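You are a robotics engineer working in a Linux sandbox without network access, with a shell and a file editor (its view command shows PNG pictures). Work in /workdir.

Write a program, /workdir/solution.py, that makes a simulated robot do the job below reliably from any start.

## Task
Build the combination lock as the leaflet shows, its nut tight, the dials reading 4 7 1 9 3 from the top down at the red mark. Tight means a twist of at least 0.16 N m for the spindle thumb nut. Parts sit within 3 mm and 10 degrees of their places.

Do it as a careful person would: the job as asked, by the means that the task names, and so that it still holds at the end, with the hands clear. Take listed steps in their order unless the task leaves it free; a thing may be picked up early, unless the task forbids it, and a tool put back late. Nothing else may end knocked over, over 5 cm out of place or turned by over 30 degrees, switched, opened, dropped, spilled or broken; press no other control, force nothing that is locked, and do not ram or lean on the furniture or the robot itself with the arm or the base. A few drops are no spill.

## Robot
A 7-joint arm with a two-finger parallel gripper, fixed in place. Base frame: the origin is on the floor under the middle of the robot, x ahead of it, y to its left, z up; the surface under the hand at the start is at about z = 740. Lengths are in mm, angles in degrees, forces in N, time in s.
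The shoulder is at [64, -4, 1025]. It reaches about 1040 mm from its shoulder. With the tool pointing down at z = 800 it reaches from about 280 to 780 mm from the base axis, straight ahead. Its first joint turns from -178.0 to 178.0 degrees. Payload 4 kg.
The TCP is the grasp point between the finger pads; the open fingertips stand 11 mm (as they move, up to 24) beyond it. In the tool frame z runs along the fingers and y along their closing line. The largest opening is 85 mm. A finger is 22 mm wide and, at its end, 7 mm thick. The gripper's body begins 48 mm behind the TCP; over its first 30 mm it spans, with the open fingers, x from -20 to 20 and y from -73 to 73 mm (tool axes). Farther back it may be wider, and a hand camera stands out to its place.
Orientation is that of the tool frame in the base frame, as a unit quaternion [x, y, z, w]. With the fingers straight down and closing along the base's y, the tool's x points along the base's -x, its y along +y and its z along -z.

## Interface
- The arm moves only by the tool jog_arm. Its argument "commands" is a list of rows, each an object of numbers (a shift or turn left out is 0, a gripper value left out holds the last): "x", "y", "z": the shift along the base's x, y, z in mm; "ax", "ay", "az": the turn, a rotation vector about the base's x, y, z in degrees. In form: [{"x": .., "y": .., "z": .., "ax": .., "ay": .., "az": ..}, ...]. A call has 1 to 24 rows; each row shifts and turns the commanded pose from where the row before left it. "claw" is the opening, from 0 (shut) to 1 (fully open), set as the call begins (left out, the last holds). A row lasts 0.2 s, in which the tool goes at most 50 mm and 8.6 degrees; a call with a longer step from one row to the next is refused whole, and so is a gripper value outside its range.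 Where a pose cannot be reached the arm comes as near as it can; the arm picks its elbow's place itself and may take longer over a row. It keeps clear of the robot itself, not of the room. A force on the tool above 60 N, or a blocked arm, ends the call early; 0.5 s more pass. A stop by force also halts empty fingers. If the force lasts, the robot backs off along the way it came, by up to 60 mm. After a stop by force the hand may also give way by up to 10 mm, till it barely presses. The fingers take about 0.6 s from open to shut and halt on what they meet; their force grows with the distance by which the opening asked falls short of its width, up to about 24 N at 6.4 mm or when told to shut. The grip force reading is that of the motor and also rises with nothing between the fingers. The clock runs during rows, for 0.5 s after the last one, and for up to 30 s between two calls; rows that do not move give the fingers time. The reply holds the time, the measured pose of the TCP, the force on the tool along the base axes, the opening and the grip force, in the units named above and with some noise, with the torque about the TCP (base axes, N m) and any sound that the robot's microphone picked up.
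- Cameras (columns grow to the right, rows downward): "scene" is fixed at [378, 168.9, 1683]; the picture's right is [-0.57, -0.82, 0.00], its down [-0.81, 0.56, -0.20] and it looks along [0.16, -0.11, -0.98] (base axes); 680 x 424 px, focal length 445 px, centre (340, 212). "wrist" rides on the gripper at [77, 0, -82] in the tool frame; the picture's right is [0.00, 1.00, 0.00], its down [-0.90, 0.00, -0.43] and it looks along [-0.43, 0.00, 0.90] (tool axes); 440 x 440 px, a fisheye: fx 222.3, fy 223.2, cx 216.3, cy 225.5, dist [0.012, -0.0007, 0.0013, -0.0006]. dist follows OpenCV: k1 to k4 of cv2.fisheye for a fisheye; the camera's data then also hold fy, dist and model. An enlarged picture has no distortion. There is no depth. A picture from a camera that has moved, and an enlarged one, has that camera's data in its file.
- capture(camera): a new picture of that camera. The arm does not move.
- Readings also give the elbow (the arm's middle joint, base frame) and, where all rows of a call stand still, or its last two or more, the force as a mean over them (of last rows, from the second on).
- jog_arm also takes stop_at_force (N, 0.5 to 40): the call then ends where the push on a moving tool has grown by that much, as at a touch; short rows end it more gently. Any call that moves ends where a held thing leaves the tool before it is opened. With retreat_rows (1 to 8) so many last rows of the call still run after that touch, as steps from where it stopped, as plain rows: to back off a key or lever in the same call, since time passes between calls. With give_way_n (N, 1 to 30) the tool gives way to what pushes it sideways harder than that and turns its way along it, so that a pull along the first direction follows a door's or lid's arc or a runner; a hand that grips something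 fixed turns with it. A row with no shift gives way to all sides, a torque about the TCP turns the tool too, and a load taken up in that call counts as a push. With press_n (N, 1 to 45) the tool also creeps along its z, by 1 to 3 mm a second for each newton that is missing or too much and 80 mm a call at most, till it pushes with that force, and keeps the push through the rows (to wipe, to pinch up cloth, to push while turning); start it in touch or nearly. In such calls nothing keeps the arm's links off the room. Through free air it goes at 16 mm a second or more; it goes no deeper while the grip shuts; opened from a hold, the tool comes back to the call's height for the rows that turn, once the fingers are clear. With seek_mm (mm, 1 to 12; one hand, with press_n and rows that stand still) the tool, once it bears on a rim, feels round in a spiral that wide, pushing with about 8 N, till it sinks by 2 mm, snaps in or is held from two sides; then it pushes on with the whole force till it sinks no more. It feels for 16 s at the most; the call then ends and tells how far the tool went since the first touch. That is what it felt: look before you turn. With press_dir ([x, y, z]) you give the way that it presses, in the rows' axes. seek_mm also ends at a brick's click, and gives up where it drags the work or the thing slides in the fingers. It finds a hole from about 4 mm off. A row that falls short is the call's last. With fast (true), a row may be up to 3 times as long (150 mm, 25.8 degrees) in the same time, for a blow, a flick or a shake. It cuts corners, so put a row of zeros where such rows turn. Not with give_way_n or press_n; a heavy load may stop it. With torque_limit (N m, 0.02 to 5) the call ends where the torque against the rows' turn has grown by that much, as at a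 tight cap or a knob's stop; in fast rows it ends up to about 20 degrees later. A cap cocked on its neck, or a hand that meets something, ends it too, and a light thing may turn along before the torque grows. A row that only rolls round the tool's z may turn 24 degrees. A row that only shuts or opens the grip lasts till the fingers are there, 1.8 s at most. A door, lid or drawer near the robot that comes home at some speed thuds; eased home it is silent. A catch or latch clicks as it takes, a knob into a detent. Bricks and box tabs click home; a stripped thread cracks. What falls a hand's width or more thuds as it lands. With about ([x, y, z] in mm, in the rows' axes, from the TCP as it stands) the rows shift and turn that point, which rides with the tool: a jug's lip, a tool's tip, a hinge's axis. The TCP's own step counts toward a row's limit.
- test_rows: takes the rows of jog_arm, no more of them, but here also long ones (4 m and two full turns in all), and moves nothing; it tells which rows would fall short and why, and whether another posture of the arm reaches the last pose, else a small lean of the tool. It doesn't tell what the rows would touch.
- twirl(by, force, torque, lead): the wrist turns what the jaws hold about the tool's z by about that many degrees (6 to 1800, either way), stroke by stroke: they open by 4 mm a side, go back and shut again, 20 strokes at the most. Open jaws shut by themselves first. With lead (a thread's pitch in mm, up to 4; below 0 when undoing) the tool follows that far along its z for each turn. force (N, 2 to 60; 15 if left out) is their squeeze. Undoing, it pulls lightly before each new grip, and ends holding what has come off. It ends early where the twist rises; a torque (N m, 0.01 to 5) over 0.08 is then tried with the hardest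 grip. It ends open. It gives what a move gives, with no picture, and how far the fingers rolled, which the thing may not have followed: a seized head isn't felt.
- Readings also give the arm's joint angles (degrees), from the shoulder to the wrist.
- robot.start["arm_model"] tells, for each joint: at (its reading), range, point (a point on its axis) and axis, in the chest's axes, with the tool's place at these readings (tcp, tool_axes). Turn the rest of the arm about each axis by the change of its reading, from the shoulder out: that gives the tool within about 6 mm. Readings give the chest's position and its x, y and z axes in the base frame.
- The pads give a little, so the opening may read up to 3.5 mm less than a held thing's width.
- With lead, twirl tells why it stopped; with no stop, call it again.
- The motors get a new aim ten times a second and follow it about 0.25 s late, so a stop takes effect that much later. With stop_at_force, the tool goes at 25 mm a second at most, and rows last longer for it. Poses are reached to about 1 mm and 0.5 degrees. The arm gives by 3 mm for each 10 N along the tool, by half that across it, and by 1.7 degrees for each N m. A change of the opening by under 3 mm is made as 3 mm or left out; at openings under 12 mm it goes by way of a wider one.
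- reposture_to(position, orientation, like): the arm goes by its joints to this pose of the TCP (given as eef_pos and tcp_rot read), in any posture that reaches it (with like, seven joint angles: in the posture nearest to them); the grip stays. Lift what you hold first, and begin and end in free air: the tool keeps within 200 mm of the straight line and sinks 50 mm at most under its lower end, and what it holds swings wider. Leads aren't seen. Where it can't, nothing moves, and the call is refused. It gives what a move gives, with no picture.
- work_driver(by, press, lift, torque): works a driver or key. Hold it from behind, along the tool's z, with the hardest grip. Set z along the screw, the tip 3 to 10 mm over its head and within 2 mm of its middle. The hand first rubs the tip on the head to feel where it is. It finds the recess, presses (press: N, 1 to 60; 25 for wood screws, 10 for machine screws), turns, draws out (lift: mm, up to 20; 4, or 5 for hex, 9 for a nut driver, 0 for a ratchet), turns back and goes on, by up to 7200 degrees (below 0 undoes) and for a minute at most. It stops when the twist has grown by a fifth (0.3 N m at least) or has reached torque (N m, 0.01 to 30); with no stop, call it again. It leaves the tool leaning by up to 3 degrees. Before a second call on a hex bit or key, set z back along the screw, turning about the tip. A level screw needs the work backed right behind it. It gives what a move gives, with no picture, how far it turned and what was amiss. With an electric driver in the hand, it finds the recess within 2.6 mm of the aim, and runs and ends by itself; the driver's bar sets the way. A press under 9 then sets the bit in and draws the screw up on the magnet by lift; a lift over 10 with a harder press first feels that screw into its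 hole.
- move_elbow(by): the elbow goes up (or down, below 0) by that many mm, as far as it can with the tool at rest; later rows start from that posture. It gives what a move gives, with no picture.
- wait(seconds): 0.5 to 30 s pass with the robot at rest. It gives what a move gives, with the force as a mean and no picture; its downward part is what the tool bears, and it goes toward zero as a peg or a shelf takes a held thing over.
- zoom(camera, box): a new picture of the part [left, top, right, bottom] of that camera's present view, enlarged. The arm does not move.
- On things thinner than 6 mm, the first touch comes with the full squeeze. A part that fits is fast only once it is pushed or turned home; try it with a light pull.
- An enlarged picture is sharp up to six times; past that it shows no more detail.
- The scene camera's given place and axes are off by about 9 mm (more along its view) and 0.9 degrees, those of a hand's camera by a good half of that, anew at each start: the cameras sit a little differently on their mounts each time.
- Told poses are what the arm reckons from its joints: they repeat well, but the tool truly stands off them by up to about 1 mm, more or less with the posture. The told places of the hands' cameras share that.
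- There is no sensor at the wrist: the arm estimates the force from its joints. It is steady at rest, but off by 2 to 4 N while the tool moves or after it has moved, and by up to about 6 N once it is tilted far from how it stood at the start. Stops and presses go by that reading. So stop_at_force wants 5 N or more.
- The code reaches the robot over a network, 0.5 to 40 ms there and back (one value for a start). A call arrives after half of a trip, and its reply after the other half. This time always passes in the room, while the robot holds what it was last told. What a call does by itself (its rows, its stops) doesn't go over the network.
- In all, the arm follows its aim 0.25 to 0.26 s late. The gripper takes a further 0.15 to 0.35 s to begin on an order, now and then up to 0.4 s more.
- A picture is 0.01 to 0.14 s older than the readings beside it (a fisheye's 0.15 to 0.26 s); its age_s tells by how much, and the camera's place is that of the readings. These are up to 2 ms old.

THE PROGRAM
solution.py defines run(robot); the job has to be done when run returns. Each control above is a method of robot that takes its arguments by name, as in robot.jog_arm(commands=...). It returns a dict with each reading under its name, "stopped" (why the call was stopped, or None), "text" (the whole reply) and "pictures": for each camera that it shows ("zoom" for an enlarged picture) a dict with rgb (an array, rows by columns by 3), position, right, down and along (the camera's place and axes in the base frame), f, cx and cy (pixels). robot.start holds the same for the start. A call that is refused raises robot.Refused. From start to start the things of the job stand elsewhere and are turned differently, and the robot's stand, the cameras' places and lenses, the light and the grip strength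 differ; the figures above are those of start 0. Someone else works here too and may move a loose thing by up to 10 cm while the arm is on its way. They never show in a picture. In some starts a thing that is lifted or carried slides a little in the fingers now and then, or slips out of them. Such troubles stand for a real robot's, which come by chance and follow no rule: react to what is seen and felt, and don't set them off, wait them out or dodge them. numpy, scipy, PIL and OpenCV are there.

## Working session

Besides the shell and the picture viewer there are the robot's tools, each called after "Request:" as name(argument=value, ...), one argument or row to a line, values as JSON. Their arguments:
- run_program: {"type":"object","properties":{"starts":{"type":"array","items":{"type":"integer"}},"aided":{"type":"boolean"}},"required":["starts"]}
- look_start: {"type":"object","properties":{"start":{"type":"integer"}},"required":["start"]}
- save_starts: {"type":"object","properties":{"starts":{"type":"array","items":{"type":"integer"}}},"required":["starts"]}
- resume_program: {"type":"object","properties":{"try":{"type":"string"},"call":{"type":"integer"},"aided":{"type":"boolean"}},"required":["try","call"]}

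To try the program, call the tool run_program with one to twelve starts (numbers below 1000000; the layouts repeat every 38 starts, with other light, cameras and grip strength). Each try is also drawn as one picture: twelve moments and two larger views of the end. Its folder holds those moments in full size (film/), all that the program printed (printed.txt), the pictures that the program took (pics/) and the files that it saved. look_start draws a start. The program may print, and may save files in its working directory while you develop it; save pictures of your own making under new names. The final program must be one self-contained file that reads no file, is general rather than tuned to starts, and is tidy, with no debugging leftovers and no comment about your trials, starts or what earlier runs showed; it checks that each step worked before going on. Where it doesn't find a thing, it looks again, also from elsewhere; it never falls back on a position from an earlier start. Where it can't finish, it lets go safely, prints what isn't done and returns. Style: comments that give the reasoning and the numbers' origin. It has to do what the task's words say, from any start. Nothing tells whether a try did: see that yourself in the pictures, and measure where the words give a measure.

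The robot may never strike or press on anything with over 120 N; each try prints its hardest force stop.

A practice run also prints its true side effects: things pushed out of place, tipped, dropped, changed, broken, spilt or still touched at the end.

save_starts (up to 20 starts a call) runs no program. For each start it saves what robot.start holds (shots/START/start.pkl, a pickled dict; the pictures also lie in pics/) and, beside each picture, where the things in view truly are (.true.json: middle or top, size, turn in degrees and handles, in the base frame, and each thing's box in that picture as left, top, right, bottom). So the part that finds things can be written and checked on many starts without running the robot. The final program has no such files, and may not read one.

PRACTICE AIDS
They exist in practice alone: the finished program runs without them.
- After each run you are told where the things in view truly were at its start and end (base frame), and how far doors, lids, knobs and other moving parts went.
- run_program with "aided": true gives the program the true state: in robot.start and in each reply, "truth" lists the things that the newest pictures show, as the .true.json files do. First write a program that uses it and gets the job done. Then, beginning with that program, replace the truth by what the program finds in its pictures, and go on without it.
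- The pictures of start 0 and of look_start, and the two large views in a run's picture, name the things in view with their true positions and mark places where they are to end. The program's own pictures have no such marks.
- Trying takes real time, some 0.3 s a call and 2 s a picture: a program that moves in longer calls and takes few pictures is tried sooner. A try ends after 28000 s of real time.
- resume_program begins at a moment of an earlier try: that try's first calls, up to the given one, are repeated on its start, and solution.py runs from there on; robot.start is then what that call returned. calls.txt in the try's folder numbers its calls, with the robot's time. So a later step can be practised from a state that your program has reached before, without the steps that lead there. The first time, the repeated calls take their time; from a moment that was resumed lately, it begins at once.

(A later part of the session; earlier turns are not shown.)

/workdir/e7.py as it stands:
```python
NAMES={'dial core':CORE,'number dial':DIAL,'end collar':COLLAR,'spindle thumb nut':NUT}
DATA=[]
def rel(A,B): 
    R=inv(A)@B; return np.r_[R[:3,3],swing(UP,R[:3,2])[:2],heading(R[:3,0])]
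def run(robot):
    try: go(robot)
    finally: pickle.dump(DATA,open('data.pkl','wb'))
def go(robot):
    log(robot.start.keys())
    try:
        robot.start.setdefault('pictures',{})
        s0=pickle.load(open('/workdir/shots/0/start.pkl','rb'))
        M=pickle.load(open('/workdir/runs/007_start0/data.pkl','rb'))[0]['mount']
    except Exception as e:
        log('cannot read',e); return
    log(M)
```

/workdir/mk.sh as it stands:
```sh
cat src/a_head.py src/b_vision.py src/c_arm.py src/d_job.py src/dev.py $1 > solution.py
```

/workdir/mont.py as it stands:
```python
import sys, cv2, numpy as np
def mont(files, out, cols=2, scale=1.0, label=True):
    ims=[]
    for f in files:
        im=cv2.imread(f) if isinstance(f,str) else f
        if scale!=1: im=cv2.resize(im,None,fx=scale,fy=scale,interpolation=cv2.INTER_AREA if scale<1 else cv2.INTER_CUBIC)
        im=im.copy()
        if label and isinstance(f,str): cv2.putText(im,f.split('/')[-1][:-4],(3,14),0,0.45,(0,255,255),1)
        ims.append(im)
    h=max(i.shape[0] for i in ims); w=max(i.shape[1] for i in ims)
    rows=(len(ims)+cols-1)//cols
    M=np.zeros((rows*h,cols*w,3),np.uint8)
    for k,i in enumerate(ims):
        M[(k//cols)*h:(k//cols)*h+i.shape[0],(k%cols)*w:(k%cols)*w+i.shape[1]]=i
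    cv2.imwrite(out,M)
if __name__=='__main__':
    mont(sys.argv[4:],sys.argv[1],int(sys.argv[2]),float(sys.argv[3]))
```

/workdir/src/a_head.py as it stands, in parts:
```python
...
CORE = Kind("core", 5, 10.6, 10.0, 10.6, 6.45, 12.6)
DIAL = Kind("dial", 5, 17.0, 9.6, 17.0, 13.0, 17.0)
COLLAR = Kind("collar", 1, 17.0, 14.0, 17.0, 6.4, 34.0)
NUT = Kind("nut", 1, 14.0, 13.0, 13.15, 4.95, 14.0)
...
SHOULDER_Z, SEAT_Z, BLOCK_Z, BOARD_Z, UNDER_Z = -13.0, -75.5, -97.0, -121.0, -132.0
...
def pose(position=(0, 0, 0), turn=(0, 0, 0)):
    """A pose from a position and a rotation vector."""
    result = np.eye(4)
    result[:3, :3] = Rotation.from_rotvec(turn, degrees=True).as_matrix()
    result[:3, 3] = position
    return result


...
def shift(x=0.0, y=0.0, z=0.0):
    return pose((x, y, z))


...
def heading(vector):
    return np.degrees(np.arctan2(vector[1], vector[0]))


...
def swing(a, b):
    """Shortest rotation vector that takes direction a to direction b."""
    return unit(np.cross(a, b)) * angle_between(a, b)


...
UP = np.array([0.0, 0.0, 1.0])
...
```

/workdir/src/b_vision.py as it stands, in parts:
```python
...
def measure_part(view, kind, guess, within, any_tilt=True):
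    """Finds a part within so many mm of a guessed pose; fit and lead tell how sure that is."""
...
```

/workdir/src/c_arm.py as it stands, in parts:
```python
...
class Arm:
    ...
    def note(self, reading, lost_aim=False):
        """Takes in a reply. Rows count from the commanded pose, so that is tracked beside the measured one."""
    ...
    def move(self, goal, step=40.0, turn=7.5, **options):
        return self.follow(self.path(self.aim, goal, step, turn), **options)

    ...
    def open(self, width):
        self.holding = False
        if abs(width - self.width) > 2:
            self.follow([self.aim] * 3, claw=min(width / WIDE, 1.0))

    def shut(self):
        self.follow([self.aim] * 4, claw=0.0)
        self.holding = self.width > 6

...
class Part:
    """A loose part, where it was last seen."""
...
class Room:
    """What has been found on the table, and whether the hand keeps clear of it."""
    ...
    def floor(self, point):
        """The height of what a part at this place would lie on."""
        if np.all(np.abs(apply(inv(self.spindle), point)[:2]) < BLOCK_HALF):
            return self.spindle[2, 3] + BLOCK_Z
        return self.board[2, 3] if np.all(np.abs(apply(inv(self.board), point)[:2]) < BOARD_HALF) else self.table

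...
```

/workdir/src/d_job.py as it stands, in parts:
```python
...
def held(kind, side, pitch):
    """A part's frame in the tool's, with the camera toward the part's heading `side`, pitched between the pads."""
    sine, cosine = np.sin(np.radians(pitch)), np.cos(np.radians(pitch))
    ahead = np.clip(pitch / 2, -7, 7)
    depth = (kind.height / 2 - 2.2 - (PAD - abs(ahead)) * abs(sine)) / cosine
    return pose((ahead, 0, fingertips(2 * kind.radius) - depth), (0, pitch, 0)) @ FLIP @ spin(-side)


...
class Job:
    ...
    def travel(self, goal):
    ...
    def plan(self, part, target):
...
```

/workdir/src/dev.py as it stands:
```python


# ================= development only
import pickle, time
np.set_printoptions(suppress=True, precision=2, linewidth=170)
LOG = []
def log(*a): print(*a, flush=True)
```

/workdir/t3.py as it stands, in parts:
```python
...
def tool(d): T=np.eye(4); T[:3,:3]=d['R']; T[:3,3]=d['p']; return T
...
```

```bash
cd /workdir && cat > devh.py <<'E'
NAMES={'dial core':CORE,'number dial':DIAL,'end collar':COLLAR,'spindle thumb nut':NUT}
def true_frame(t):
    k=NAMES[t['name']]
    F=pose(t['centre'],(0,0,t['yaw']-(251.5 if k is DIAL else 90)))
    return F@shift(x=8.5) if k is COLLAR else F
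DATA=[]
def rel(A,B): 
    R=inv(A)@B; return np.r_[R[:3,3],swing(UP,R[:3,2])[:2],heading(R[:3,0])]
def run(robot):
    try: go(robot)
    finally: pickle.dump(DATA,open('data.pkl','wb'))
def resumed(robot):
    s0=pickle.load(open('/workdir/shots/0/start.pkl','rb'))
    robot.start['pictures']['wrist']=s0['pictures']['wrist']
    job=Job(robot); job.arm.mount=pickle.load(open('/workdir/runs/007_start0/data.pkl','rb'))[0]['mount']
    job.room=Room(pose((609.74,119.34,871.35),(0,0,-179.89))); job.room.leaflet=175
    return job
def helpers(arm):
    def look(tag,P,half,**k):
        v=arm.look(P,half); DATA.append(dict(tag=tag,rgb=v.rgb,tool=arm.tool,mount=arm.mount,f=v.focal,c=v.centre,**k)); return v
    def st(t): r=arm.reading; log('  ',t,r['clock'],'F',r['contact_force'],'T',r['torque'],'w',r['grip_width'],r['stopped'],'miss',arm.tool[:3,3]-arm.aim[:3,3])
    return look,st
E
cat devh.py - > e7.py <<'E'
def go(robot):
    job=resumed(robot); arm,room=job.arm,job.room; room.stack=64; look,st=helpers(arm)
    kind=NUT; base=64; yaw=0
    part=Part(NUT,pose((375,157,746.5)),1); room.parts=[part]
    target=room.spindle@pose((0,0,SEAT_Z+base+kind.height/2),(0,0,yaw))
    cost,side,pitch,hold=job.plan(part,target); log(side,pitch)
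    arm.open(2*kind.radius+14)
    job.travel(shift(z=40)@part.frame@inv(hold))
    s=measure_part(look('pre',part.middle,kind.span+8,kind=kind.name),kind,part.frame,6,False)
    log('  pre',rel(part.frame,s.frame),round(s.fit,2),round(s.lead,2))
    F=pose((*s.frame[:2,3],room.floor(part.middle)+kind.height/2),(0,0,heading(s.frame[:3,0])))
    arm.move(F@inv(hold)); st('down'); arm.shut(); st('shut')
    room.parts.remove(part)
    arm.move(shift(z=40)@arm.aim)
    high=pose((0,0,37+kind.height/2),(0,0,yaw))
    job.travel(room.spindle@high@inv(hold)); st('hover')
    s=measure_part(look('hand',(arm.tool@hold)[:3,3],kind.span+6,kind=kind.name,hold=hold),kind,arm.tool@hold,4,False)
    H=inv(arm.tool)@s.frame
    log('  hand',rel(hold,H),round(s.fit,2),round(s.lead,2))
    SP=room.spindle
    def at(z): return SP@pose((0,0,z+kind.height/2),(0,0,yaw))@inv(H)
    arm.move(at(4)); st('tip')
    arm.move(at(-8),step=1.5,stop_at_force=6); st('touch'); log('     bottom',rel(SP,arm.tool@H)-[0,0,kind.height/2,0,0,0])
    look('touch',SP[:3,3],30)
    for i in range(5):
        r=robot.twirl(by=1080,lead=1.25,torque=.22,force=15); log(r['text'].replace('\n','; ')[:900]); arm.note(r,True)
        log('     bottom',rel(SP,arm.tool@H)-[0,0,kind.height/2,0,0,0])
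        look('tw',SP[:3,3],30)
        if r['stopped']: break
E
sh mk.sh e7.py
```

```text
(no output)
```

Request:
resume_program(
  try="007_start0",
  call=306,
  aided=true,
)

```text
start 0: the program ran to its end; ended at 604 s after 19 calls; force stops 0; side effects: none; picture: runs/010_start0/film.png
truly, at the start (base frame, mm): dial core middle [540.0, 250.0, 756.0], turned -70.0 degrees; number dial middle [416.0, 40.0, 745.0], turned -109.0 degrees; dial core middle [546.0, 293.0, 756.0], turned -26.0 degrees; number dial middle [538.0, -106.0, 756.0], turned -70.0 degrees; dial core middle [701.0, 44.0, 756.0], turned -136.0 degrees; number dial middle [591.0, 14.0, 756.0], turned 74.0 degrees; dial core middle [657.0, 262.0, 756.0], turned -67.0 degrees; number dial middle [604.0, -96.0, 756.0], turned -65.0 degrees; dial core middle [715.0, 102.0, 756.0], turned 114.0 degrees; number dial middle [678.0, -95.0, 756.0], turned 152.0 degrees; end collar middle [506.0, 191.0, 758.0], turned 135.0 degrees; spindle thumb nut middle [375.0, 157.0, 746.0], turned -4.0 degrees; lock spindle middle [610.0, 112.0, 811.0], turned -90.0 degrees; combination lock board middle [610.0, 120.0, 745.0], turned -90.0 degrees
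truly, at the end (base frame, mm): number dial middle [609.0, 120.0, 812.0], turned 107.0 degrees; number dial middle [611.0, 121.0, 841.0], turned -71.0 degrees; number dial middle [610.0, 120.0, 802.0], turned -37.0 degrees; number dial middle [610.0, 120.0, 822.0], turned 36.0 degrees; number dial middle [611.0, 120.0, 832.0], turned -179.0 degrees; end collar middle [619.0, 120.0, 853.0], turned -91.0 degrees; spindle thumb nut middle [610.0, 120.0, 868.0], turned 171.0 degrees; lock spindle middle [610.0, 112.0, 811.0], turned -90.0 degrees; combination lock board middle [610.0, 120.0, 745.0], turned -90.0 degrees; combination lock leaflet middle [890.0, 111.0, 873.0], turned -90.0 degrees
180 0
  pre [-0.78 -1.25  0.57  0.16  0.28  0.  ] 0.85 1.0
   down 416.8 F [2.5, 0.0, 1.2] T [-0.12, 0.58, -0.1] w 42.5 None miss [ 0.18  0.05 -0.17]
   shut 418.9 F [2.0, 0.6, 1.1] T [-0.07, 0.37, -0.08] w 27.9 None miss [ 0.98  0.85 -0.07]
   hover 426.3 F [0.0, -0.4, -0.9] T [-0.05, 0.22, -0.06] w 27.5 None miss [0.26 1.06 0.43]
  hand [-0.33 -0.08  0.35  0.28 -0.46 -0.  ] 0.96 1.0
   tip 427.4 F [0.7, -0.2, -0.3] T [0.14, 0.08, -0.09] w 27.5 None miss [-0.15  1.03 -0.12]
   touch 429.4 F [1.8, -0.9, 1.7] T [0.02, 0.58, -0.14] w 27.5 stopped in row 7: the force on the tool changed by as much as was asked; the commanded pose now lies on the row's line, as far along as the tool got miss [0. 0. 0.]
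     bottom [-0.35 -0.11 -2.22  0.05 -0.01 -0.22]
clock: 491.7; eef_pos: [609.3, 119.3, 893.1]; tcp_rot: [0.003, 1.0, -0.004, 0.006]; contact_force: [0.9, -0.1, 0.2]; mean force: [0.81, -0.18, 0.12]; torque: [0.09, 0.34, -0.21]; grip_width: 41.6; grip_force: 0.2; joint angles: [37.4, 47.8, 49.4, 76.3, -35.9, 71.2, -167.0]; elbow: [315.0, 185.9, 1304.0]; chest position: [0.1, 0.0, 1024.9]; chest axes: [[1.0, 0.0, 0.0], [0.0, 1.0, 0.0], [0.0, 0.0, 1.0]]; fingers rolled: 900.0; strokes: 6
     bottom [  0.54   0.27  -3.82   0.18   1.15 179.55]
clock: 563.9; eef_pos: [609.8, 119.8, 891.1]; tcp_rot: [0.004, 1.0, -0.01, 0.005]; contact_force: [2.6, 0.1, -0.3]; mean force: [2.21, -0.01, -0.35]; torque: [0.11, 0.68, -0.09]; grip_width: 41.6; grip_force: 0.1; joint angles: [36.2, 47.1, 45.8, 75.9, -32.6, 69.9, -169.6]; elbow: [316.0, 177.9, 1308.0]; chest position: [0.1, 0.0, 1024.9]; chest axes: [[1.0, 0.0, 0.0], [0.0, 1.0, 0.0], [0.0, 0.0, 1.0]]; fingers rolled: 900.0; strokes: 6
     bottom [  0.08  -0.    -5.82   0.87   1.03 179.45]
clock: 604.1; eef_pos: [609.3, 119.6, 891.0]; tcp_rot: [-0.512, 0.859, -0.012, -0.002]; contact_force: [1.9, -0.8, -0.5]; mean force: [1.79, -0.62, -0.57]; torque: [0.26, 0.47, -0.08]; grip_width: 41.6; grip_force: 0.0; joint angles: [29.0, 43.6, 30.2, 75.6, -20.8, 66.0, -115.9]; elbow: [319.1, 135.9, 1327.0]; chest position: [0.1, 0.0, 1024.9]; chest axes: [[1.0, 0.0, 0.0], [0.0, 1.0, 0.0], [0.0, 0.0, 1.0]]; fingers rolled: 322.0; strokes: 4; stopped: the twist at the wrist rose to the torque asked for
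     bottom [   0.36    0.5    -5.91    0.76    0.48 -118.52]
```

```bash
cd /workdir && R=$(ls -d runs/* | tail -1); cat $R/printed.txt; cat > dm.py <<'E'
import pickle,sys,glob
from mont import mont
run=sys.argv[1]
D=pickle.load(open(run+'/data.pkl','rb'))
tags=sys.argv[2].split(',') if len(sys.argv)>2 and sys.argv[2]!='all' else None
ims=[d['rgb'][:,:,::-1] for d in D if not tags or d['tag'] in tags]
cols=int(sys.argv[3]) if len(sys.argv)>3 else 5
mont(ims,'/tmp/a.png',cols,float(sys.argv[4]) if len(sys.argv)>4 else 0.6)
E
python3 dm.py $R
```

```text
180 0
  pre [-0.78 -1.25  0.57  0.16  0.28  0.  ] 0.85 1.0
   down 416.8 F [2.5, 0.0, 1.2] T [-0.12, 0.58, -0.1] w 42.5 None miss [ 0.18  0.05 -0.17]
   shut 418.9 F [2.0, 0.6, 1.1] T [-0.07, 0.37, -0.08] w 27.9 None miss [ 0.98  0.85 -0.07]
   hover 426.3 F [0.0, -0.4, -0.9] T [-0.05, 0.22, -0.06] w 27.5 None miss [0.26 1.06 0.43]
  hand [-0.33 -0.08  0.35  0.28 -0.46 -0.  ] 0.96 1.0
   tip 427.4 F [0.7, -0.2, -0.3] T [0.14, 0.08, -0.09] w 27.5 None miss [-0.15  1.03 -0.12]
   touch 429.4 F [1.8, -0.9, 1.7] T [0.02, 0.58, -0.14] w 27.5 stopped in row 7: the force on the tool changed by as much as was asked; the commanded pose now lies on the row's line, as far along as the tool got miss [0. 0. 0.]
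     bottom [-0.35 -0.11 -2.22  0.05 -0.01 -0.22]
clock: 491.7; eef_pos: [609.3, 119.3, 893.1]; tcp_rot: [0.003, 1.0, -0.004, 0.006]; contact_force: [0.9, -0.1, 0.2]; mean force: [0.81, -0.18, 0.12]; torque: [0.09, 0.34, -0.21]; grip_width: 41.6; grip_force: 0.2; joint angles: [37.4, 47.8, 49.4, 76.3, -35.9, 71.2, -167.0]; elbow: [315.0, 185.9, 1304.0]; chest position: [0.1, 0.0, 1024.9]; chest axes: [[1.0, 0.0, 0.0], [0.0, 1.0, 0.0], [0.0, 0.0, 1.0]]; fingers rolled: 900.0; strokes: 6
     bottom [  0.54   0.27  -3.82   0.18   1.15 179.55]
clock: 563.9; eef_pos: [609.8, 119.8, 891.1]; tcp_rot: [0.004, 1.0, -0.01, 0.005]; contact_force: [2.6, 0.1, -0.3]; mean force: [2.21, -0.01, -0.35]; torque: [0.11, 0.68, -0.09]; grip_width: 41.6; grip_force: 0.1; joint angles: [36.2, 47.1, 45.8, 75.9, -32.6, 69.9, -169.6]; elbow: [316.0, 177.9, 1308.0]; chest position: [0.1, 0.0, 1024.9]; chest axes: [[1.0, 0.0, 0.0], [0.0, 1.0, 0.0], [0.0, 0.0, 1.0]]; fingers rolled: 900.0; strokes: 6
     bottom [  0.08  -0.    -5.82   0.87   1.03 179.45]
clock: 604.1; eef_pos: [609.3, 119.6, 891.0]; tcp_rot: [-0.512, 0.859, -0.012, -0.002]; contact_force: [1.9, -0.8, -0.5]; mean force: [1.79, -0.62, -0.57]; torque: [0.26, 0.47, -0.08]; grip_width: 41.6; grip_force: 0.0; joint angles: [29.0, 43.6, 30.2, 75.6, -20.8, 66.0, -115.9]; elbow: [319.1, 135.9, 1327.0]; chest position: [0.1, 0.0, 1024.9]; chest axes: [[1.0, 0.0, 0.0], [0.0, 1.0, 0.0], [0.0, 0.0, 1.0]]; fingers rolled: 322.0; strokes: 4; stopped: the twist at the wrist rose to the torque asked for
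     bottom [   0.36    0.5    -5.91    0.76    0.48 -118.52]
```

View /tmp/a.png

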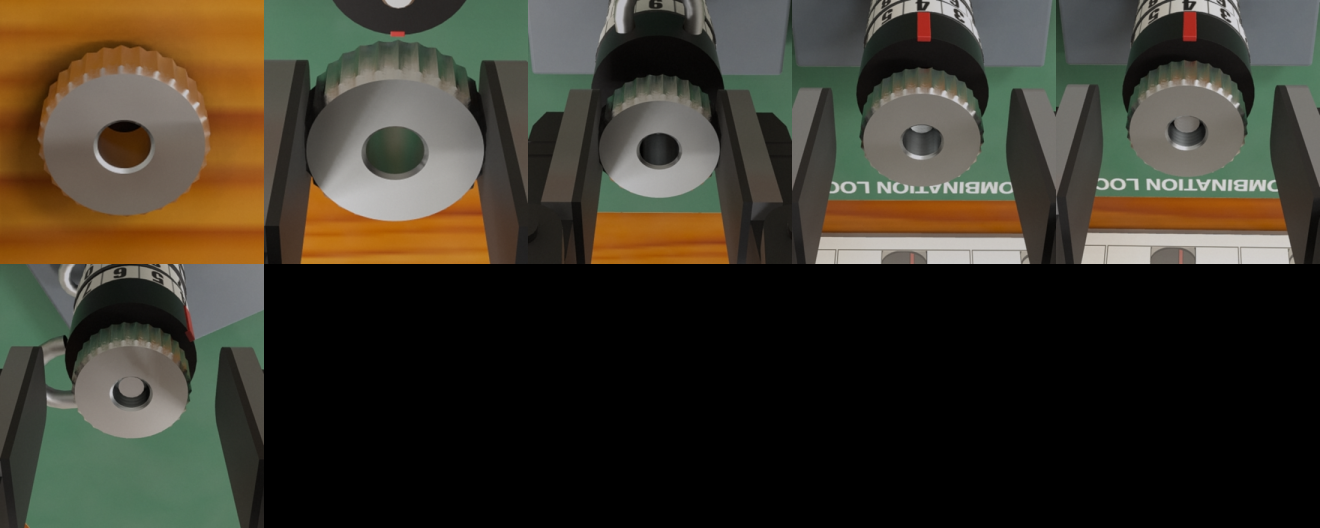

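```bash
cd /workdir && cat devh.py - > e8.py <<'E'
def go(robot):
    job=resumed(robot); arm,room=job.arm,job.room; room.stack=64; look,st=helpers(arm)
    def nut():
        r=robot.capture(camera='wrist'); log('   ',[(t['centre'],t['yaw']) for t in r['truth'] if 'nut' in t['name']],[t for t in r['truth'] if 'nut' in t['name']][0].keys())
    nut()
    for tq in (.22,.3,.3,.4,.5):
        r=robot.twirl(by=60,lead=1.25,torque=tq,force=15); log(tq,{k:v for k,v in r.items() if k in('clock','torque','stopped','fingers rolled','strokes','eef_pos')},r['text'].split('\n')[-1][-200:]); arm.note(r,True)
        nut()
    log(r.keys())
E
sh mk.sh e8.py
```

```text
(no output)
```

Request:
resume_program(
  try="010_start0",
  call=325,
  aided=true,
)

```text
start 0: the program ran to its end; ended at 672 s after 11 calls; force stops 0; side effects: none; picture: runs/011_start0/film.png
truly, at the start (base frame, mm): dial core middle [540.0, 250.0, 756.0], turned -70.0 degrees; number dial middle [416.0, 40.0, 745.0], turned -109.0 degrees; dial core middle [546.0, 293.0, 756.0], turned -26.0 degrees; number dial middle [538.0, -106.0, 756.0], turned -70.0 degrees; dial core middle [701.0, 44.0, 756.0], turned -136.0 degrees; number dial middle [591.0, 14.0, 756.0], turned 74.0 degrees; dial core middle [657.0, 262.0, 756.0], turned -67.0 degrees; number dial middle [604.0, -96.0, 756.0], turned -65.0 degrees; dial core middle [715.0, 102.0, 756.0], turned 114.0 degrees; number dial middle [678.0, -95.0, 756.0], turned 152.0 degrees; end collar middle [506.0, 191.0, 758.0], turned 135.0 degrees; spindle thumb nut middle [375.0, 157.0, 746.0], turned -4.0 degrees; lock spindle middle [610.0, 112.0, 811.0], turned -90.0 degrees; combination lock board middle [610.0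, 120.0, 745.0], turned -90.0 degrees
truly, at the end (base frame, mm): number dial middle [609.0, 120.0, 812.0], turned 107.0 degrees; number dial middle [611.0, 121.0, 841.0], turned -71.0 degrees; number dial middle [610.0, 120.0, 802.0], turned -37.0 degrees; number dial middle [610.0, 120.0, 822.0], turned 36.0 degrees; number dial middle [611.0, 120.0, 832.0], turned -179.0 degrees; end collar middle [619.0, 120.0, 853.0], turned -91.0 degrees; spindle thumb nut middle [610.0, 120.0, 868.0], turned 175.0 degrees; lock spindle middle [610.0, 112.0, 811.0], turned -90.0 degrees; combination lock board middle [610.0, 120.0, 745.0], turned -90.0 degrees; combination lock leaflet middle [890.0, 111.0, 873.0], turned -90.0 degrees
    [([610.0, 120.0, 868.0], 175.0)] dict_keys(['name', 'centre', 'size', 'yaw', 'tilt', 'foot_top_z'])
0.22 {'stopped': 'the twist at the wrist rose to the torque asked for', 'clock': 615.3, 'eef_pos': [609.9, 120.2, 890.7], 'torque': [0.0, 0.38, -0.05], 'fingers rolled': 1.0, 'strokes': 2} stopped: the twist at the wrist rose to the torque asked for
    [([610.0, 120.0, 868.0], 175.0)] dict_keys(['name', 'centre', 'size', 'yaw', 'tilt', 'foot_top_z'])
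0.3 {'stopped': 'the twist at the wrist rose to the torque asked for', 'clock': 630.1, 'eef_pos': [609.9, 119.8, 890.9], 'torque': [-0.15, 0.24, -0.11], 'fingers rolled': 48.0, 'strokes': 2} stopped: the twist at the wrist rose to the torque asked for
    [([610.0, 120.0, 868.0], 175.0)] dict_keys(['name', 'centre', 'size', 'yaw', 'tilt', 'foot_top_z'])
0.3 {'stopped': 'the twist at the wrist rose to the torque asked for', 'clock': 650.5, 'eef_pos': [609.9, 119.9, 891.0], 'torque': [0.11, 0.38, -0.04], 'fingers rolled': 31.0, 'strokes': 2} stopped: the twist at the wrist rose to the torque asked for
    [([610.0, 120.0, 868.0], 175.0)] dict_keys(['name', 'centre', 'size', 'yaw', 'tilt', 'foot_top_z'])
0.4 {'stopped': None, 'clock': 658.0, 'eef_pos': [610.2, 119.9, 891.1], 'torque': [0.11, 0.38, 0.02], 'fingers rolled': 60.0, 'strokes': 1} strokes: 1
    [([610.0, 120.0, 868.0], 175.0)] dict_keys(['name', 'centre', 'size', 'yaw', 'tilt', 'foot_top_z'])
0.5 {'stopped': None, 'clock': 672.1, 'eef_pos': [609.9, 119.8, 890.9], 'torque': [-0.04, 0.58, -0.01], 'fingers rolled': 60.0, 'strokes': 1} strokes: 1
    [([610.0, 120.0, 868.0], 175.0)] dict_keys(['name', 'centre', 'size', 'yaw', 'tilt', 'foot_top_z'])
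dict_keys(['stopped', 'text', 'clock', 'eef_pos', 'tcp_rot', 'contact_force', 'mean force', 'torque', 'grip_width', 'grip_force', 'joint angles', 'elbow', 'chest position', 'chest axes', 'fingers rolled', 'strokes', 'truth', 'pictures'])
```

```bash
cd /workdir && python3 - <<'E'
import pickle
from mont import mont
D=pickle.load(open('runs/007_start0/data.pkl','rb'))
ims=[d['rgb'][:,:,::-1] for d in D[:5]+D[11:16]+D[22:27]]
print([d['tag'] for d in D[:30]])
mont(ims,'/tmp/a.png',5,0.7)
E
```

```text
['pre', 'hand', 'spin', 'home', 'after', 'pre', 'hand', 'spin', 'over', 'home', 'after', 'pre', 'hand', 'spin', 'home', 'after', 'pre', 'hand', 'spin', 'over', 'home', 'after', 'pre', 'hand', 'spin', 'home', 'after', 'pre', 'hand', 'spin']
```

View /tmp/a.png

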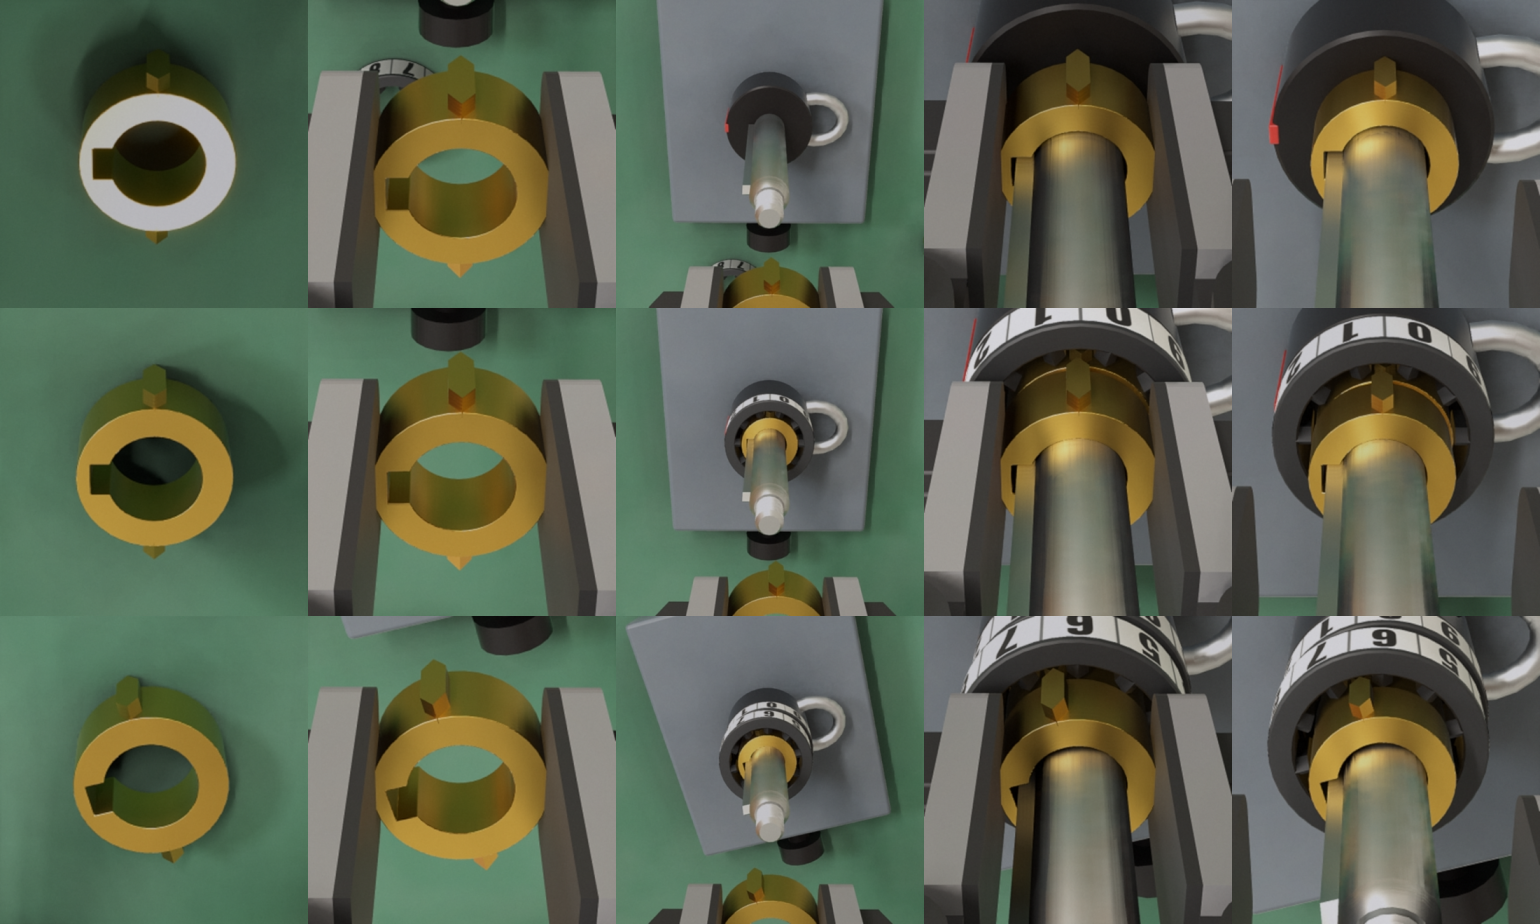

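```bash
cd /workdir && cat devh.py - > e9.py <<'E'
def go(robot):
    job=resumed(robot); arm,room=job.arm,job.room; look,st=helpers(arm)
    kind=CORE; hold=held(CORE,-90,0)
    def m(t):
        s=measure_part(look('hand',(arm.tool@hold)[:3,3],kind.span+6,kind=kind.name,hold=hold),kind,arm.tool@hold,5,False)
        log(t,arm.tool[:3,3],rel(hold,inv(arm.tool)@s.frame),s.frame[:3,3],round(s.fit,2),arm.reading['contact_force'],arm.width)
    m('down'); arm.shut(); m('shut'); arm.move(shift(z=40)@arm.aim); m('lift')
    job.travel(room.spindle@shift(z=42)@inv(hold)); m('hover')
    log(room.floor(np.array([715,102,756.])), room.board[:3,3], hold[:3,3])
E
sh mk.sh e9.py
```

```text
(no output)
```

Request:
resume_program(
  try="007_start0",
  call=20,
  aided=true,
)

```text
start 0: the program ran to its end; ended at 38 s after 8 calls; force stops 0; side effects: dial core4 is still touched; picture: runs/012_start0/film.png
truly, at the start (base frame, mm): dial core middle [540.0, 250.0, 756.0], turned -70.0 degrees; number dial middle [416.0, 40.0, 745.0], turned -109.0 degrees; dial core middle [546.0, 293.0, 756.0], turned -26.0 degrees; number dial middle [538.0, -106.0, 756.0], turned -70.0 degrees; dial core middle [701.0, 44.0, 756.0], turned -136.0 degrees; number dial middle [591.0, 14.0, 756.0], turned 74.0 degrees; dial core middle [657.0, 262.0, 756.0], turned -67.0 degrees; number dial middle [604.0, -96.0, 756.0], turned -65.0 degrees; dial core middle [715.0, 102.0, 756.0], turned 114.0 degrees; number dial middle [678.0, -95.0, 756.0], turned 152.0 degrees; end collar middle [506.0, 191.0, 758.0], turned 135.0 degrees; spindle thumb nut middle [375.0, 157.0, 746.0], turned -4.0 degrees; lock spindle middle [610.0, 112.0, 811.0], turned -90.0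 degrees; combination lock board middle [610.0, 120.0, 745.0], turned -90.0 degrees
truly, at the end (base frame, mm): dial core middle [540.0, 250.0, 756.0], turned -70.0 degrees; number dial middle [416.0, 40.0, 745.0], turned -109.0 degrees; dial core middle [546.0, 293.0, 756.0], turned -26.0 degrees; number dial middle [538.0, -106.0, 756.0], turned -70.0 degrees; dial core middle [701.0, 44.0, 756.0], turned -136.0 degrees; number dial middle [591.0, 14.0, 756.0], turned 74.0 degrees; dial core middle [657.0, 262.0, 756.0], turned -67.0 degrees; number dial middle [604.0, -96.0, 756.0], turned -65.0 degrees; dial core middle [610.0, 121.0, 918.0], turned -90.0 degrees; number dial middle [678.0, -95.0, 756.0], turned 152.0 degrees; end collar middle [506.0, 191.0, 758.0], turned 135.0 degrees; spindle thumb nut middle [375.0, 157.0, 746.0], turned -4.0 degrees; lock spindle middle [610.0, 112.0, 811.0], turned -90.0 degrees; combination lock board middle [610.0, 120.0, 745.0], turned -90.0 degrees; combination lock leaflet middle [890.0, 111.0, 873.0], turned -90.0 degrees
down [714.9 101.4 776.3] [-0.18 -0.01  0.42  0.33  0.36 -0.02] [714.89 101.31 755.43] 0.93 [1.8, -0.8, 2.0] 35.2
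shut [715.  101.4 776.4] [ 0.07  0.04  0.29  0.41 -0.18  0.18] [715.2  101.47 755.4 ] 0.87 [2.0, -0.7, 2.0] 21.1
lift [714.8 101.5 817.1] [ 0.08  0.15  0.16  0.52 -0.23  0.16] [714.96 101.67 795.98] 0.9 [1.1, -0.9, 0.9] 21.1
hover [610.1 120.4 935.6] [0.11 0.42 2.79 0.93 0.04 0.9 ] [609.99 119.92 917.1 ] 0.83 [3.0, -0.7, -1.1] 21.1
750.35 [609.74 119.34 750.35] [ 0.    0.   21.29]
```

```bash
cd /workdir && awk '$2>150 && $2<165' runs/007_start0/calls.txt; cat devh.py - > e10.py <<'E'
def go(robot):
    job=resumed(robot); arm,room=job.arm,job.room; look,st=helpers(arm)
    kind=DIAL; H=[d for d in pickle.load(open('/workdir/runs/007_start0/data.pkl','rb')) if d['tag']=='over'][1]['hold']
    z0=SEAT_Z+10+.9; yaw=36; SP=room.spindle@shift(.5,.2,0); arm.holding=True
    def at(z,dx=0,dy=0,dyaw=0): return SP@pose((dx,dy,z0+z+kind.height/2),(0,0,yaw+dyaw))@inv(H)
    def where(): return rel(SP@pose((0,0,z0+kind.height/2),(0,0,yaw)),arm.tool@H)
    for dx,dy,dyaw in ((0,0,0),(1,0,0),(-1,0,0),(0,1,0),(0,-1,0),(1.5,1.5,0),(-2,0,0),(0,2,0),(0,0,6),(0,0,12)):
        arm.move(at(13),step=3); arm.aim=arm.tool; arm.move(at(12.5,dx,dy,dyaw)); w0=where()
        ok=arm.move(at(0.5,dx,dy,dyaw),step=2,stop_at_force=6); w=where(); log((dx,dy,dyaw),w0[:3],ok,w,arm.reading['contact_force'])
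        if w[2]>4:
            t=arm.reading['clock']
            r=robot.jog_arm(commands=[{}]*3,press_n=8,seek_mm=2.5); arm.note(r,True)
            log('    seek',round(r['clock']-t,1),where(),r['contact_force'],r['stopped'],r['text'].split('chest axes')[1].split('\n')[1:])
            s=measure_part(look('home',(arm.tool@H)[:3,3],24),kind,arm.tool@H,3,False); log('      inhand',rel(H,inv(arm.tool)@s.frame),round(s.fit,2))
        arm.move(shift(z=13-where()[2])@arm.aim,step=3)
E
sh mk.sh e10.py
```

```text
110 150.9 s jog_arm
111 152.0 s jog_arm
112 157.3 s jog_arm
113 158.4 s jog_arm
114 159.5 s jog_arm
115 159.5 s zoom
116 161.4 s jog_arm
117 161.4 s zoom
118 163.2 s jog_arm
119 164.3 s jog_arm
120 164.3 s zoom
```

Request:
resume_program(
  try="007_start0",
  call=114,
  aided=true,
)

```text
start 0: the program ran to its end; ended at 277 s after 56 calls; force stops 0; side effects: dial ring0 is still touched; picture: runs/013_start0/film.png
truly, at the start (base frame, mm): dial core middle [540.0, 250.0, 756.0], turned -70.0 degrees; number dial middle [416.0, 40.0, 745.0], turned -109.0 degrees; dial core middle [546.0, 293.0, 756.0], turned -26.0 degrees; number dial middle [538.0, -106.0, 756.0], turned -70.0 degrees; dial core middle [701.0, 44.0, 756.0], turned -136.0 degrees; number dial middle [591.0, 14.0, 756.0], turned 74.0 degrees; dial core middle [657.0, 262.0, 756.0], turned -67.0 degrees; number dial middle [604.0, -96.0, 756.0], turned -65.0 degrees; dial core middle [715.0, 102.0, 756.0], turned 114.0 degrees; number dial middle [678.0, -95.0, 756.0], turned 152.0 degrees; end collar middle [506.0, 191.0, 758.0], turned 135.0 degrees; spindle thumb nut middle [375.0, 157.0, 746.0], turned -4.0 degrees; lock spindle middle [610.0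, 112.0, 811.0], turned -90.0 degrees; combination lock board middle [610.0, 120.0, 745.0], turned -90.0 degrees
truly, at the end (base frame, mm): dial core middle [540.0, 250.0, 756.0], turned -70.0 degrees; number dial middle [610.0, 120.0, 826.0], turned 120.0 degrees; dial core middle [546.0, 293.0, 756.0], turned -26.0 degrees; number dial middle [538.0, -106.0, 756.0], turned -70.0 degrees; dial core middle [610.0, 121.0, 812.0], turned -81.0 degrees; number dial middle [610.0, 121.0, 802.0], turned -37.0 degrees; dial core middle [657.0, 262.0, 756.0], turned -67.0 degrees; number dial middle [604.0, -96.0, 756.0], turned -65.0 degrees; dial core middle [610.0, 120.0, 802.0], turned -91.0 degrees; number dial middle [678.0, -95.0, 756.0], turned 152.0 degrees; end collar middle [506.0, 191.0, 758.0], turned 135.0 degrees; lock spindle middle [610.0, 112.0, 811.0], turned -90.0 degrees; combination lock board middle [610.0, 120.0, 745.0], turned -90.0 degrees; combination lock leaflet middle [890.0, 111.0, 873.0], turned -90.0 degrees
sured one ['stopped in row 3: it sank and bears again, or is held from two sides; the commanded pose is now the measured one']
      inhand [-0.26  0.24  0.02 -0.58 -0.95 -0.03] 0.62
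(0, -1, 0) [-0.81 -0.94 12.79] True [-0.93 -0.6   0.69 -0.23 -0.24  0.14] [1.9, 0.0, 1.0]
(1.5, 1.5, 0) [ 1.45  0.45 12.89] False [ 1.4   0.48  9.39  0.08  0.39 -0.43] [1.2, 0.0, 2.1]
    seek 5.2 [-0.25 -1.32 -0.31  0.25 -0.16 -0.32] [1.2, -0.9, 1.6] stopped in row 3: it sank and bears again, or is held from two sides; the commanded pose is now the measured one ['stopped in row 3: it sank and bears again, or is held from two sides; the commanded pose is now the measured one']
      inhand [-0.45  0.33  0.3  -0.52 -0.44  0.28] 0.64
(-2, 0, 0) [-1.5   1.6  12.79] False [-1.84  1.47  9.39 -0.21 -0.4  -0.32] [0.9, -0.9, 2.8]
    seek 8.6 [-1.52 -0.98  0.29  0.73 -0.09  0.14] [1.4, -1.0, 3.0] stopped in row 3: it sank and bears again, or is held from two sides; the commanded pose is now the measured one ['stopped in row 3: it sank and bears again, or is held from two sides; the commanded pose is now the measured one']
      inhand [-0.43  0.7  -1.77  2.73  2.04  1.87] 0.47
(0, 2, 0) [ 0.83  1.18 12.59] False [-0.55  1.32  9.09  0.16 -0.1   0.14] [0.6, 0.9, 2.6]
    seek 5.2 [-2.01 -0.6  -0.01  0.41 -0.14 -0.44] [1.5, -1.6, 1.6] stopped in row 3: it sank and bears again, or is held from two sides; the commanded pose is now the measured one ['stopped in row 3: it sank and bears again, or is held from two sides; the commanded pose is now the measured one']
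      inhand [-0.26  0.23  0.85 -2.88 -3.99  0.39] 0.62
(0, 0, 6) [-0.09  0.42 12.29] False [-0.42  0.54  9.29 -0.12  0.22  5.99] [-0.3, -0.7, 3.0]
    seek 5.6 [-1.42 -1.09 -0.6   0.86  0.67  5.77] [0.6, 0.0, 2.7] stopped in row 3: it sank and bears again, or is held from two sides; the commanded pose is now the measured one ['stopped in row 3: it sank and bears again, or is held from two sides; the commanded pose is now the measured one']
      inhand [-0.43  0.32  1.07 -2.34 -2.69  0.73] 0.63
(0, 0, 12) [-0.17  0.19 12.19] False [-0.75  0.31  8.89 -0.23  0.39 11.62] [1.5, 0.4, 2.3]
    seek 4.1 [-0.82  0.03 -0.61 -0.02  0.53 12.09] [2.5, 0.5, 3.2] stopped in row 3: it sank and bears again, or is held from two sides; the commanded pose is now the measured one ['stopped in row 3: it sank and bears again, or is held from two sides; the commanded pose is now the measured one']
      inhand [-0.48  0.33  1.2  -2.2  -2.19 -0.06] 0.62
```

```bash
cd /workdir && R=$(ls -d runs/* | tail -1); cat $R/printed.txt
```

```text
(0, 0, 0) [-0.26 -0.18 12.49] True [-0.27  0.08  1.99  0.13  0.06 -0.09] [1.8, 0.2, 4.6]
(1, 0, 0) [ 1.24 -0.51 12.19] False [-0.38 -0.07 11.19 -0.05  0.2   0.03] [2.2, 0.5, 0.3]
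    seek 8.7 [ 1.9  -0.89  7.11  0.56  2.02 -0.07] [3.4, 1.4, 3.3] stopped in row 3: it sank and bears again, or is held from two sides; the commanded pose is now the measured one ['stopped in row 3: it sank and bears again, or is held from two sides; the commanded pose is now the measured one']
      inhand [  2.11  -0.73  -3.69 -91.66 149.74   0.58] 0.18
(-1, 0, 0) [ 0.26 -0.06 12.69] False [ 0.42 -0.18  5.39 -0.2  -0.4  -0.09] [1.5, 0.9, 0.8]
    seek 17.1 [-2.06 -0.35 -0.21 -0.2  -0.4   0.48] [-1.6, -1.5, 10.8] None []
      inhand [ 0.01  0.05 -0.42 -0.89 -0.95  0.34] 0.61
(0, 1, 0) [ 0.82  1.14 12.49] False [-0.03  0.65  9.39  0.2   0.15  0.14] [1.6, -0.1, 0.6]
    seek 5.0 [-0.76 -1.61 -0.21  0.23 -0.01  0.14] [1.0, -1.8, 1.0] stopped in row 3: it sank and bears again, or is held from two sides; the commanded pose is now the measured one ['stopped in row 3: it sank and bears again, or is held from two sides; the commanded pose is now the measured one']
      inhand [-0.26  0.24  0.02 -0.58 -0.95 -0.03] 0.62
(0, -1, 0) [-0.81 -0.94 12.79] True [-0.93 -0.6   0.69 -0.23 -0.24  0.14] [1.9, 0.0, 1.0]
(1.5, 1.5, 0) [ 1.45  0.45 12.89] False [ 1.4   0.48  9.39  0.08  0.39 -0.43] [1.2, 0.0, 2.1]
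    seek 5.2 [-0.25 -1.32 -0.31  0.25 -0.16 -0.32] [1.2, -0.9, 1.6] stopped in row 3: it sank and bears again, or is held from two sides; the commanded pose is now the measured one ['stopped in row 3: it sank and bears again, or is held from two sides; the commanded pose is now the measured one']
      inhand [-0.45  0.33  0.3  -0.52 -0.44  0.28] 0.64
(-2, 0, 0) [-1.5   1.6  12.79] False [-1.84  1.47  9.39 -0.21 -0.4  -0.32] [0.9, -0.9, 2.8]
    seek 8.6 [-1.52 -0.98  0.29  0.73 -0.09  0.14] [1.4, -1.0, 3.0] stopped in row 3: it sank and bears again, or is held from two sides; the commanded pose is now the measured one ['stopped in row 3: it sank and bears again, or is held from two sides; the commanded pose is now the measured one']
      inhand [-0.43  0.7  -1.77  2.73  2.04  1.87] 0.47
(0, 2, 0) [ 0.83  1.18 12.59] False [-0.55  1.32  9.09  0.16 -0.1   0.14] [0.6, 0.9, 2.6]
    seek 5.2 [-2.01 -0.6  -0.01  0.41 -0.14 -0.44] [1.5, -1.6, 1.6] stopped in row 3: it sank and bears again, or is held from two sides; the commanded pose is now the measured one ['stopped in row 3: it sank and bears again, or is held from two sides; the commanded pose is now the measured one']
      inhand [-0.26  0.23  0.85 -2.88 -3.99  0.39] 0.62
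(0, 0, 6) [-0.09  0.42 12.29] False [-0.42  0.54  9.29 -0.12  0.22  5.99] [-0.3, -0.7, 3.0]
    seek 5.6 [-1.42 -1.09 -0.6   0.86  0.67  5.77] [0.6, 0.0, 2.7] stopped in row 3: it sank and bears again, or is held from two sides; the commanded pose is now the measured one ['stopped in row 3: it sank and bears again, or is held from two sides; the commanded pose is now the measured one']
      inhand [-0.43  0.32  1.07 -2.34 -2.69  0.73] 0.63
(0, 0, 12) [-0.17  0.19 12.19] False [-0.75  0.31  8.89 -0.23  0.39 11.62] [1.5, 0.4, 2.3]
    seek 4.1 [-0.82  0.03 -0.61 -0.02  0.53 12.09] [2.5, 0.5, 3.2] stopped in row 3: it sank and bears again, or is held from two sides; the commanded pose is now the measured one ['stopped in row 3: it sank and bears again, or is held from two sides; the commanded pose is now the measured one']
      inhand [-0.48  0.33  1.2  -2.2  -2.19 -0.06] 0.62
```

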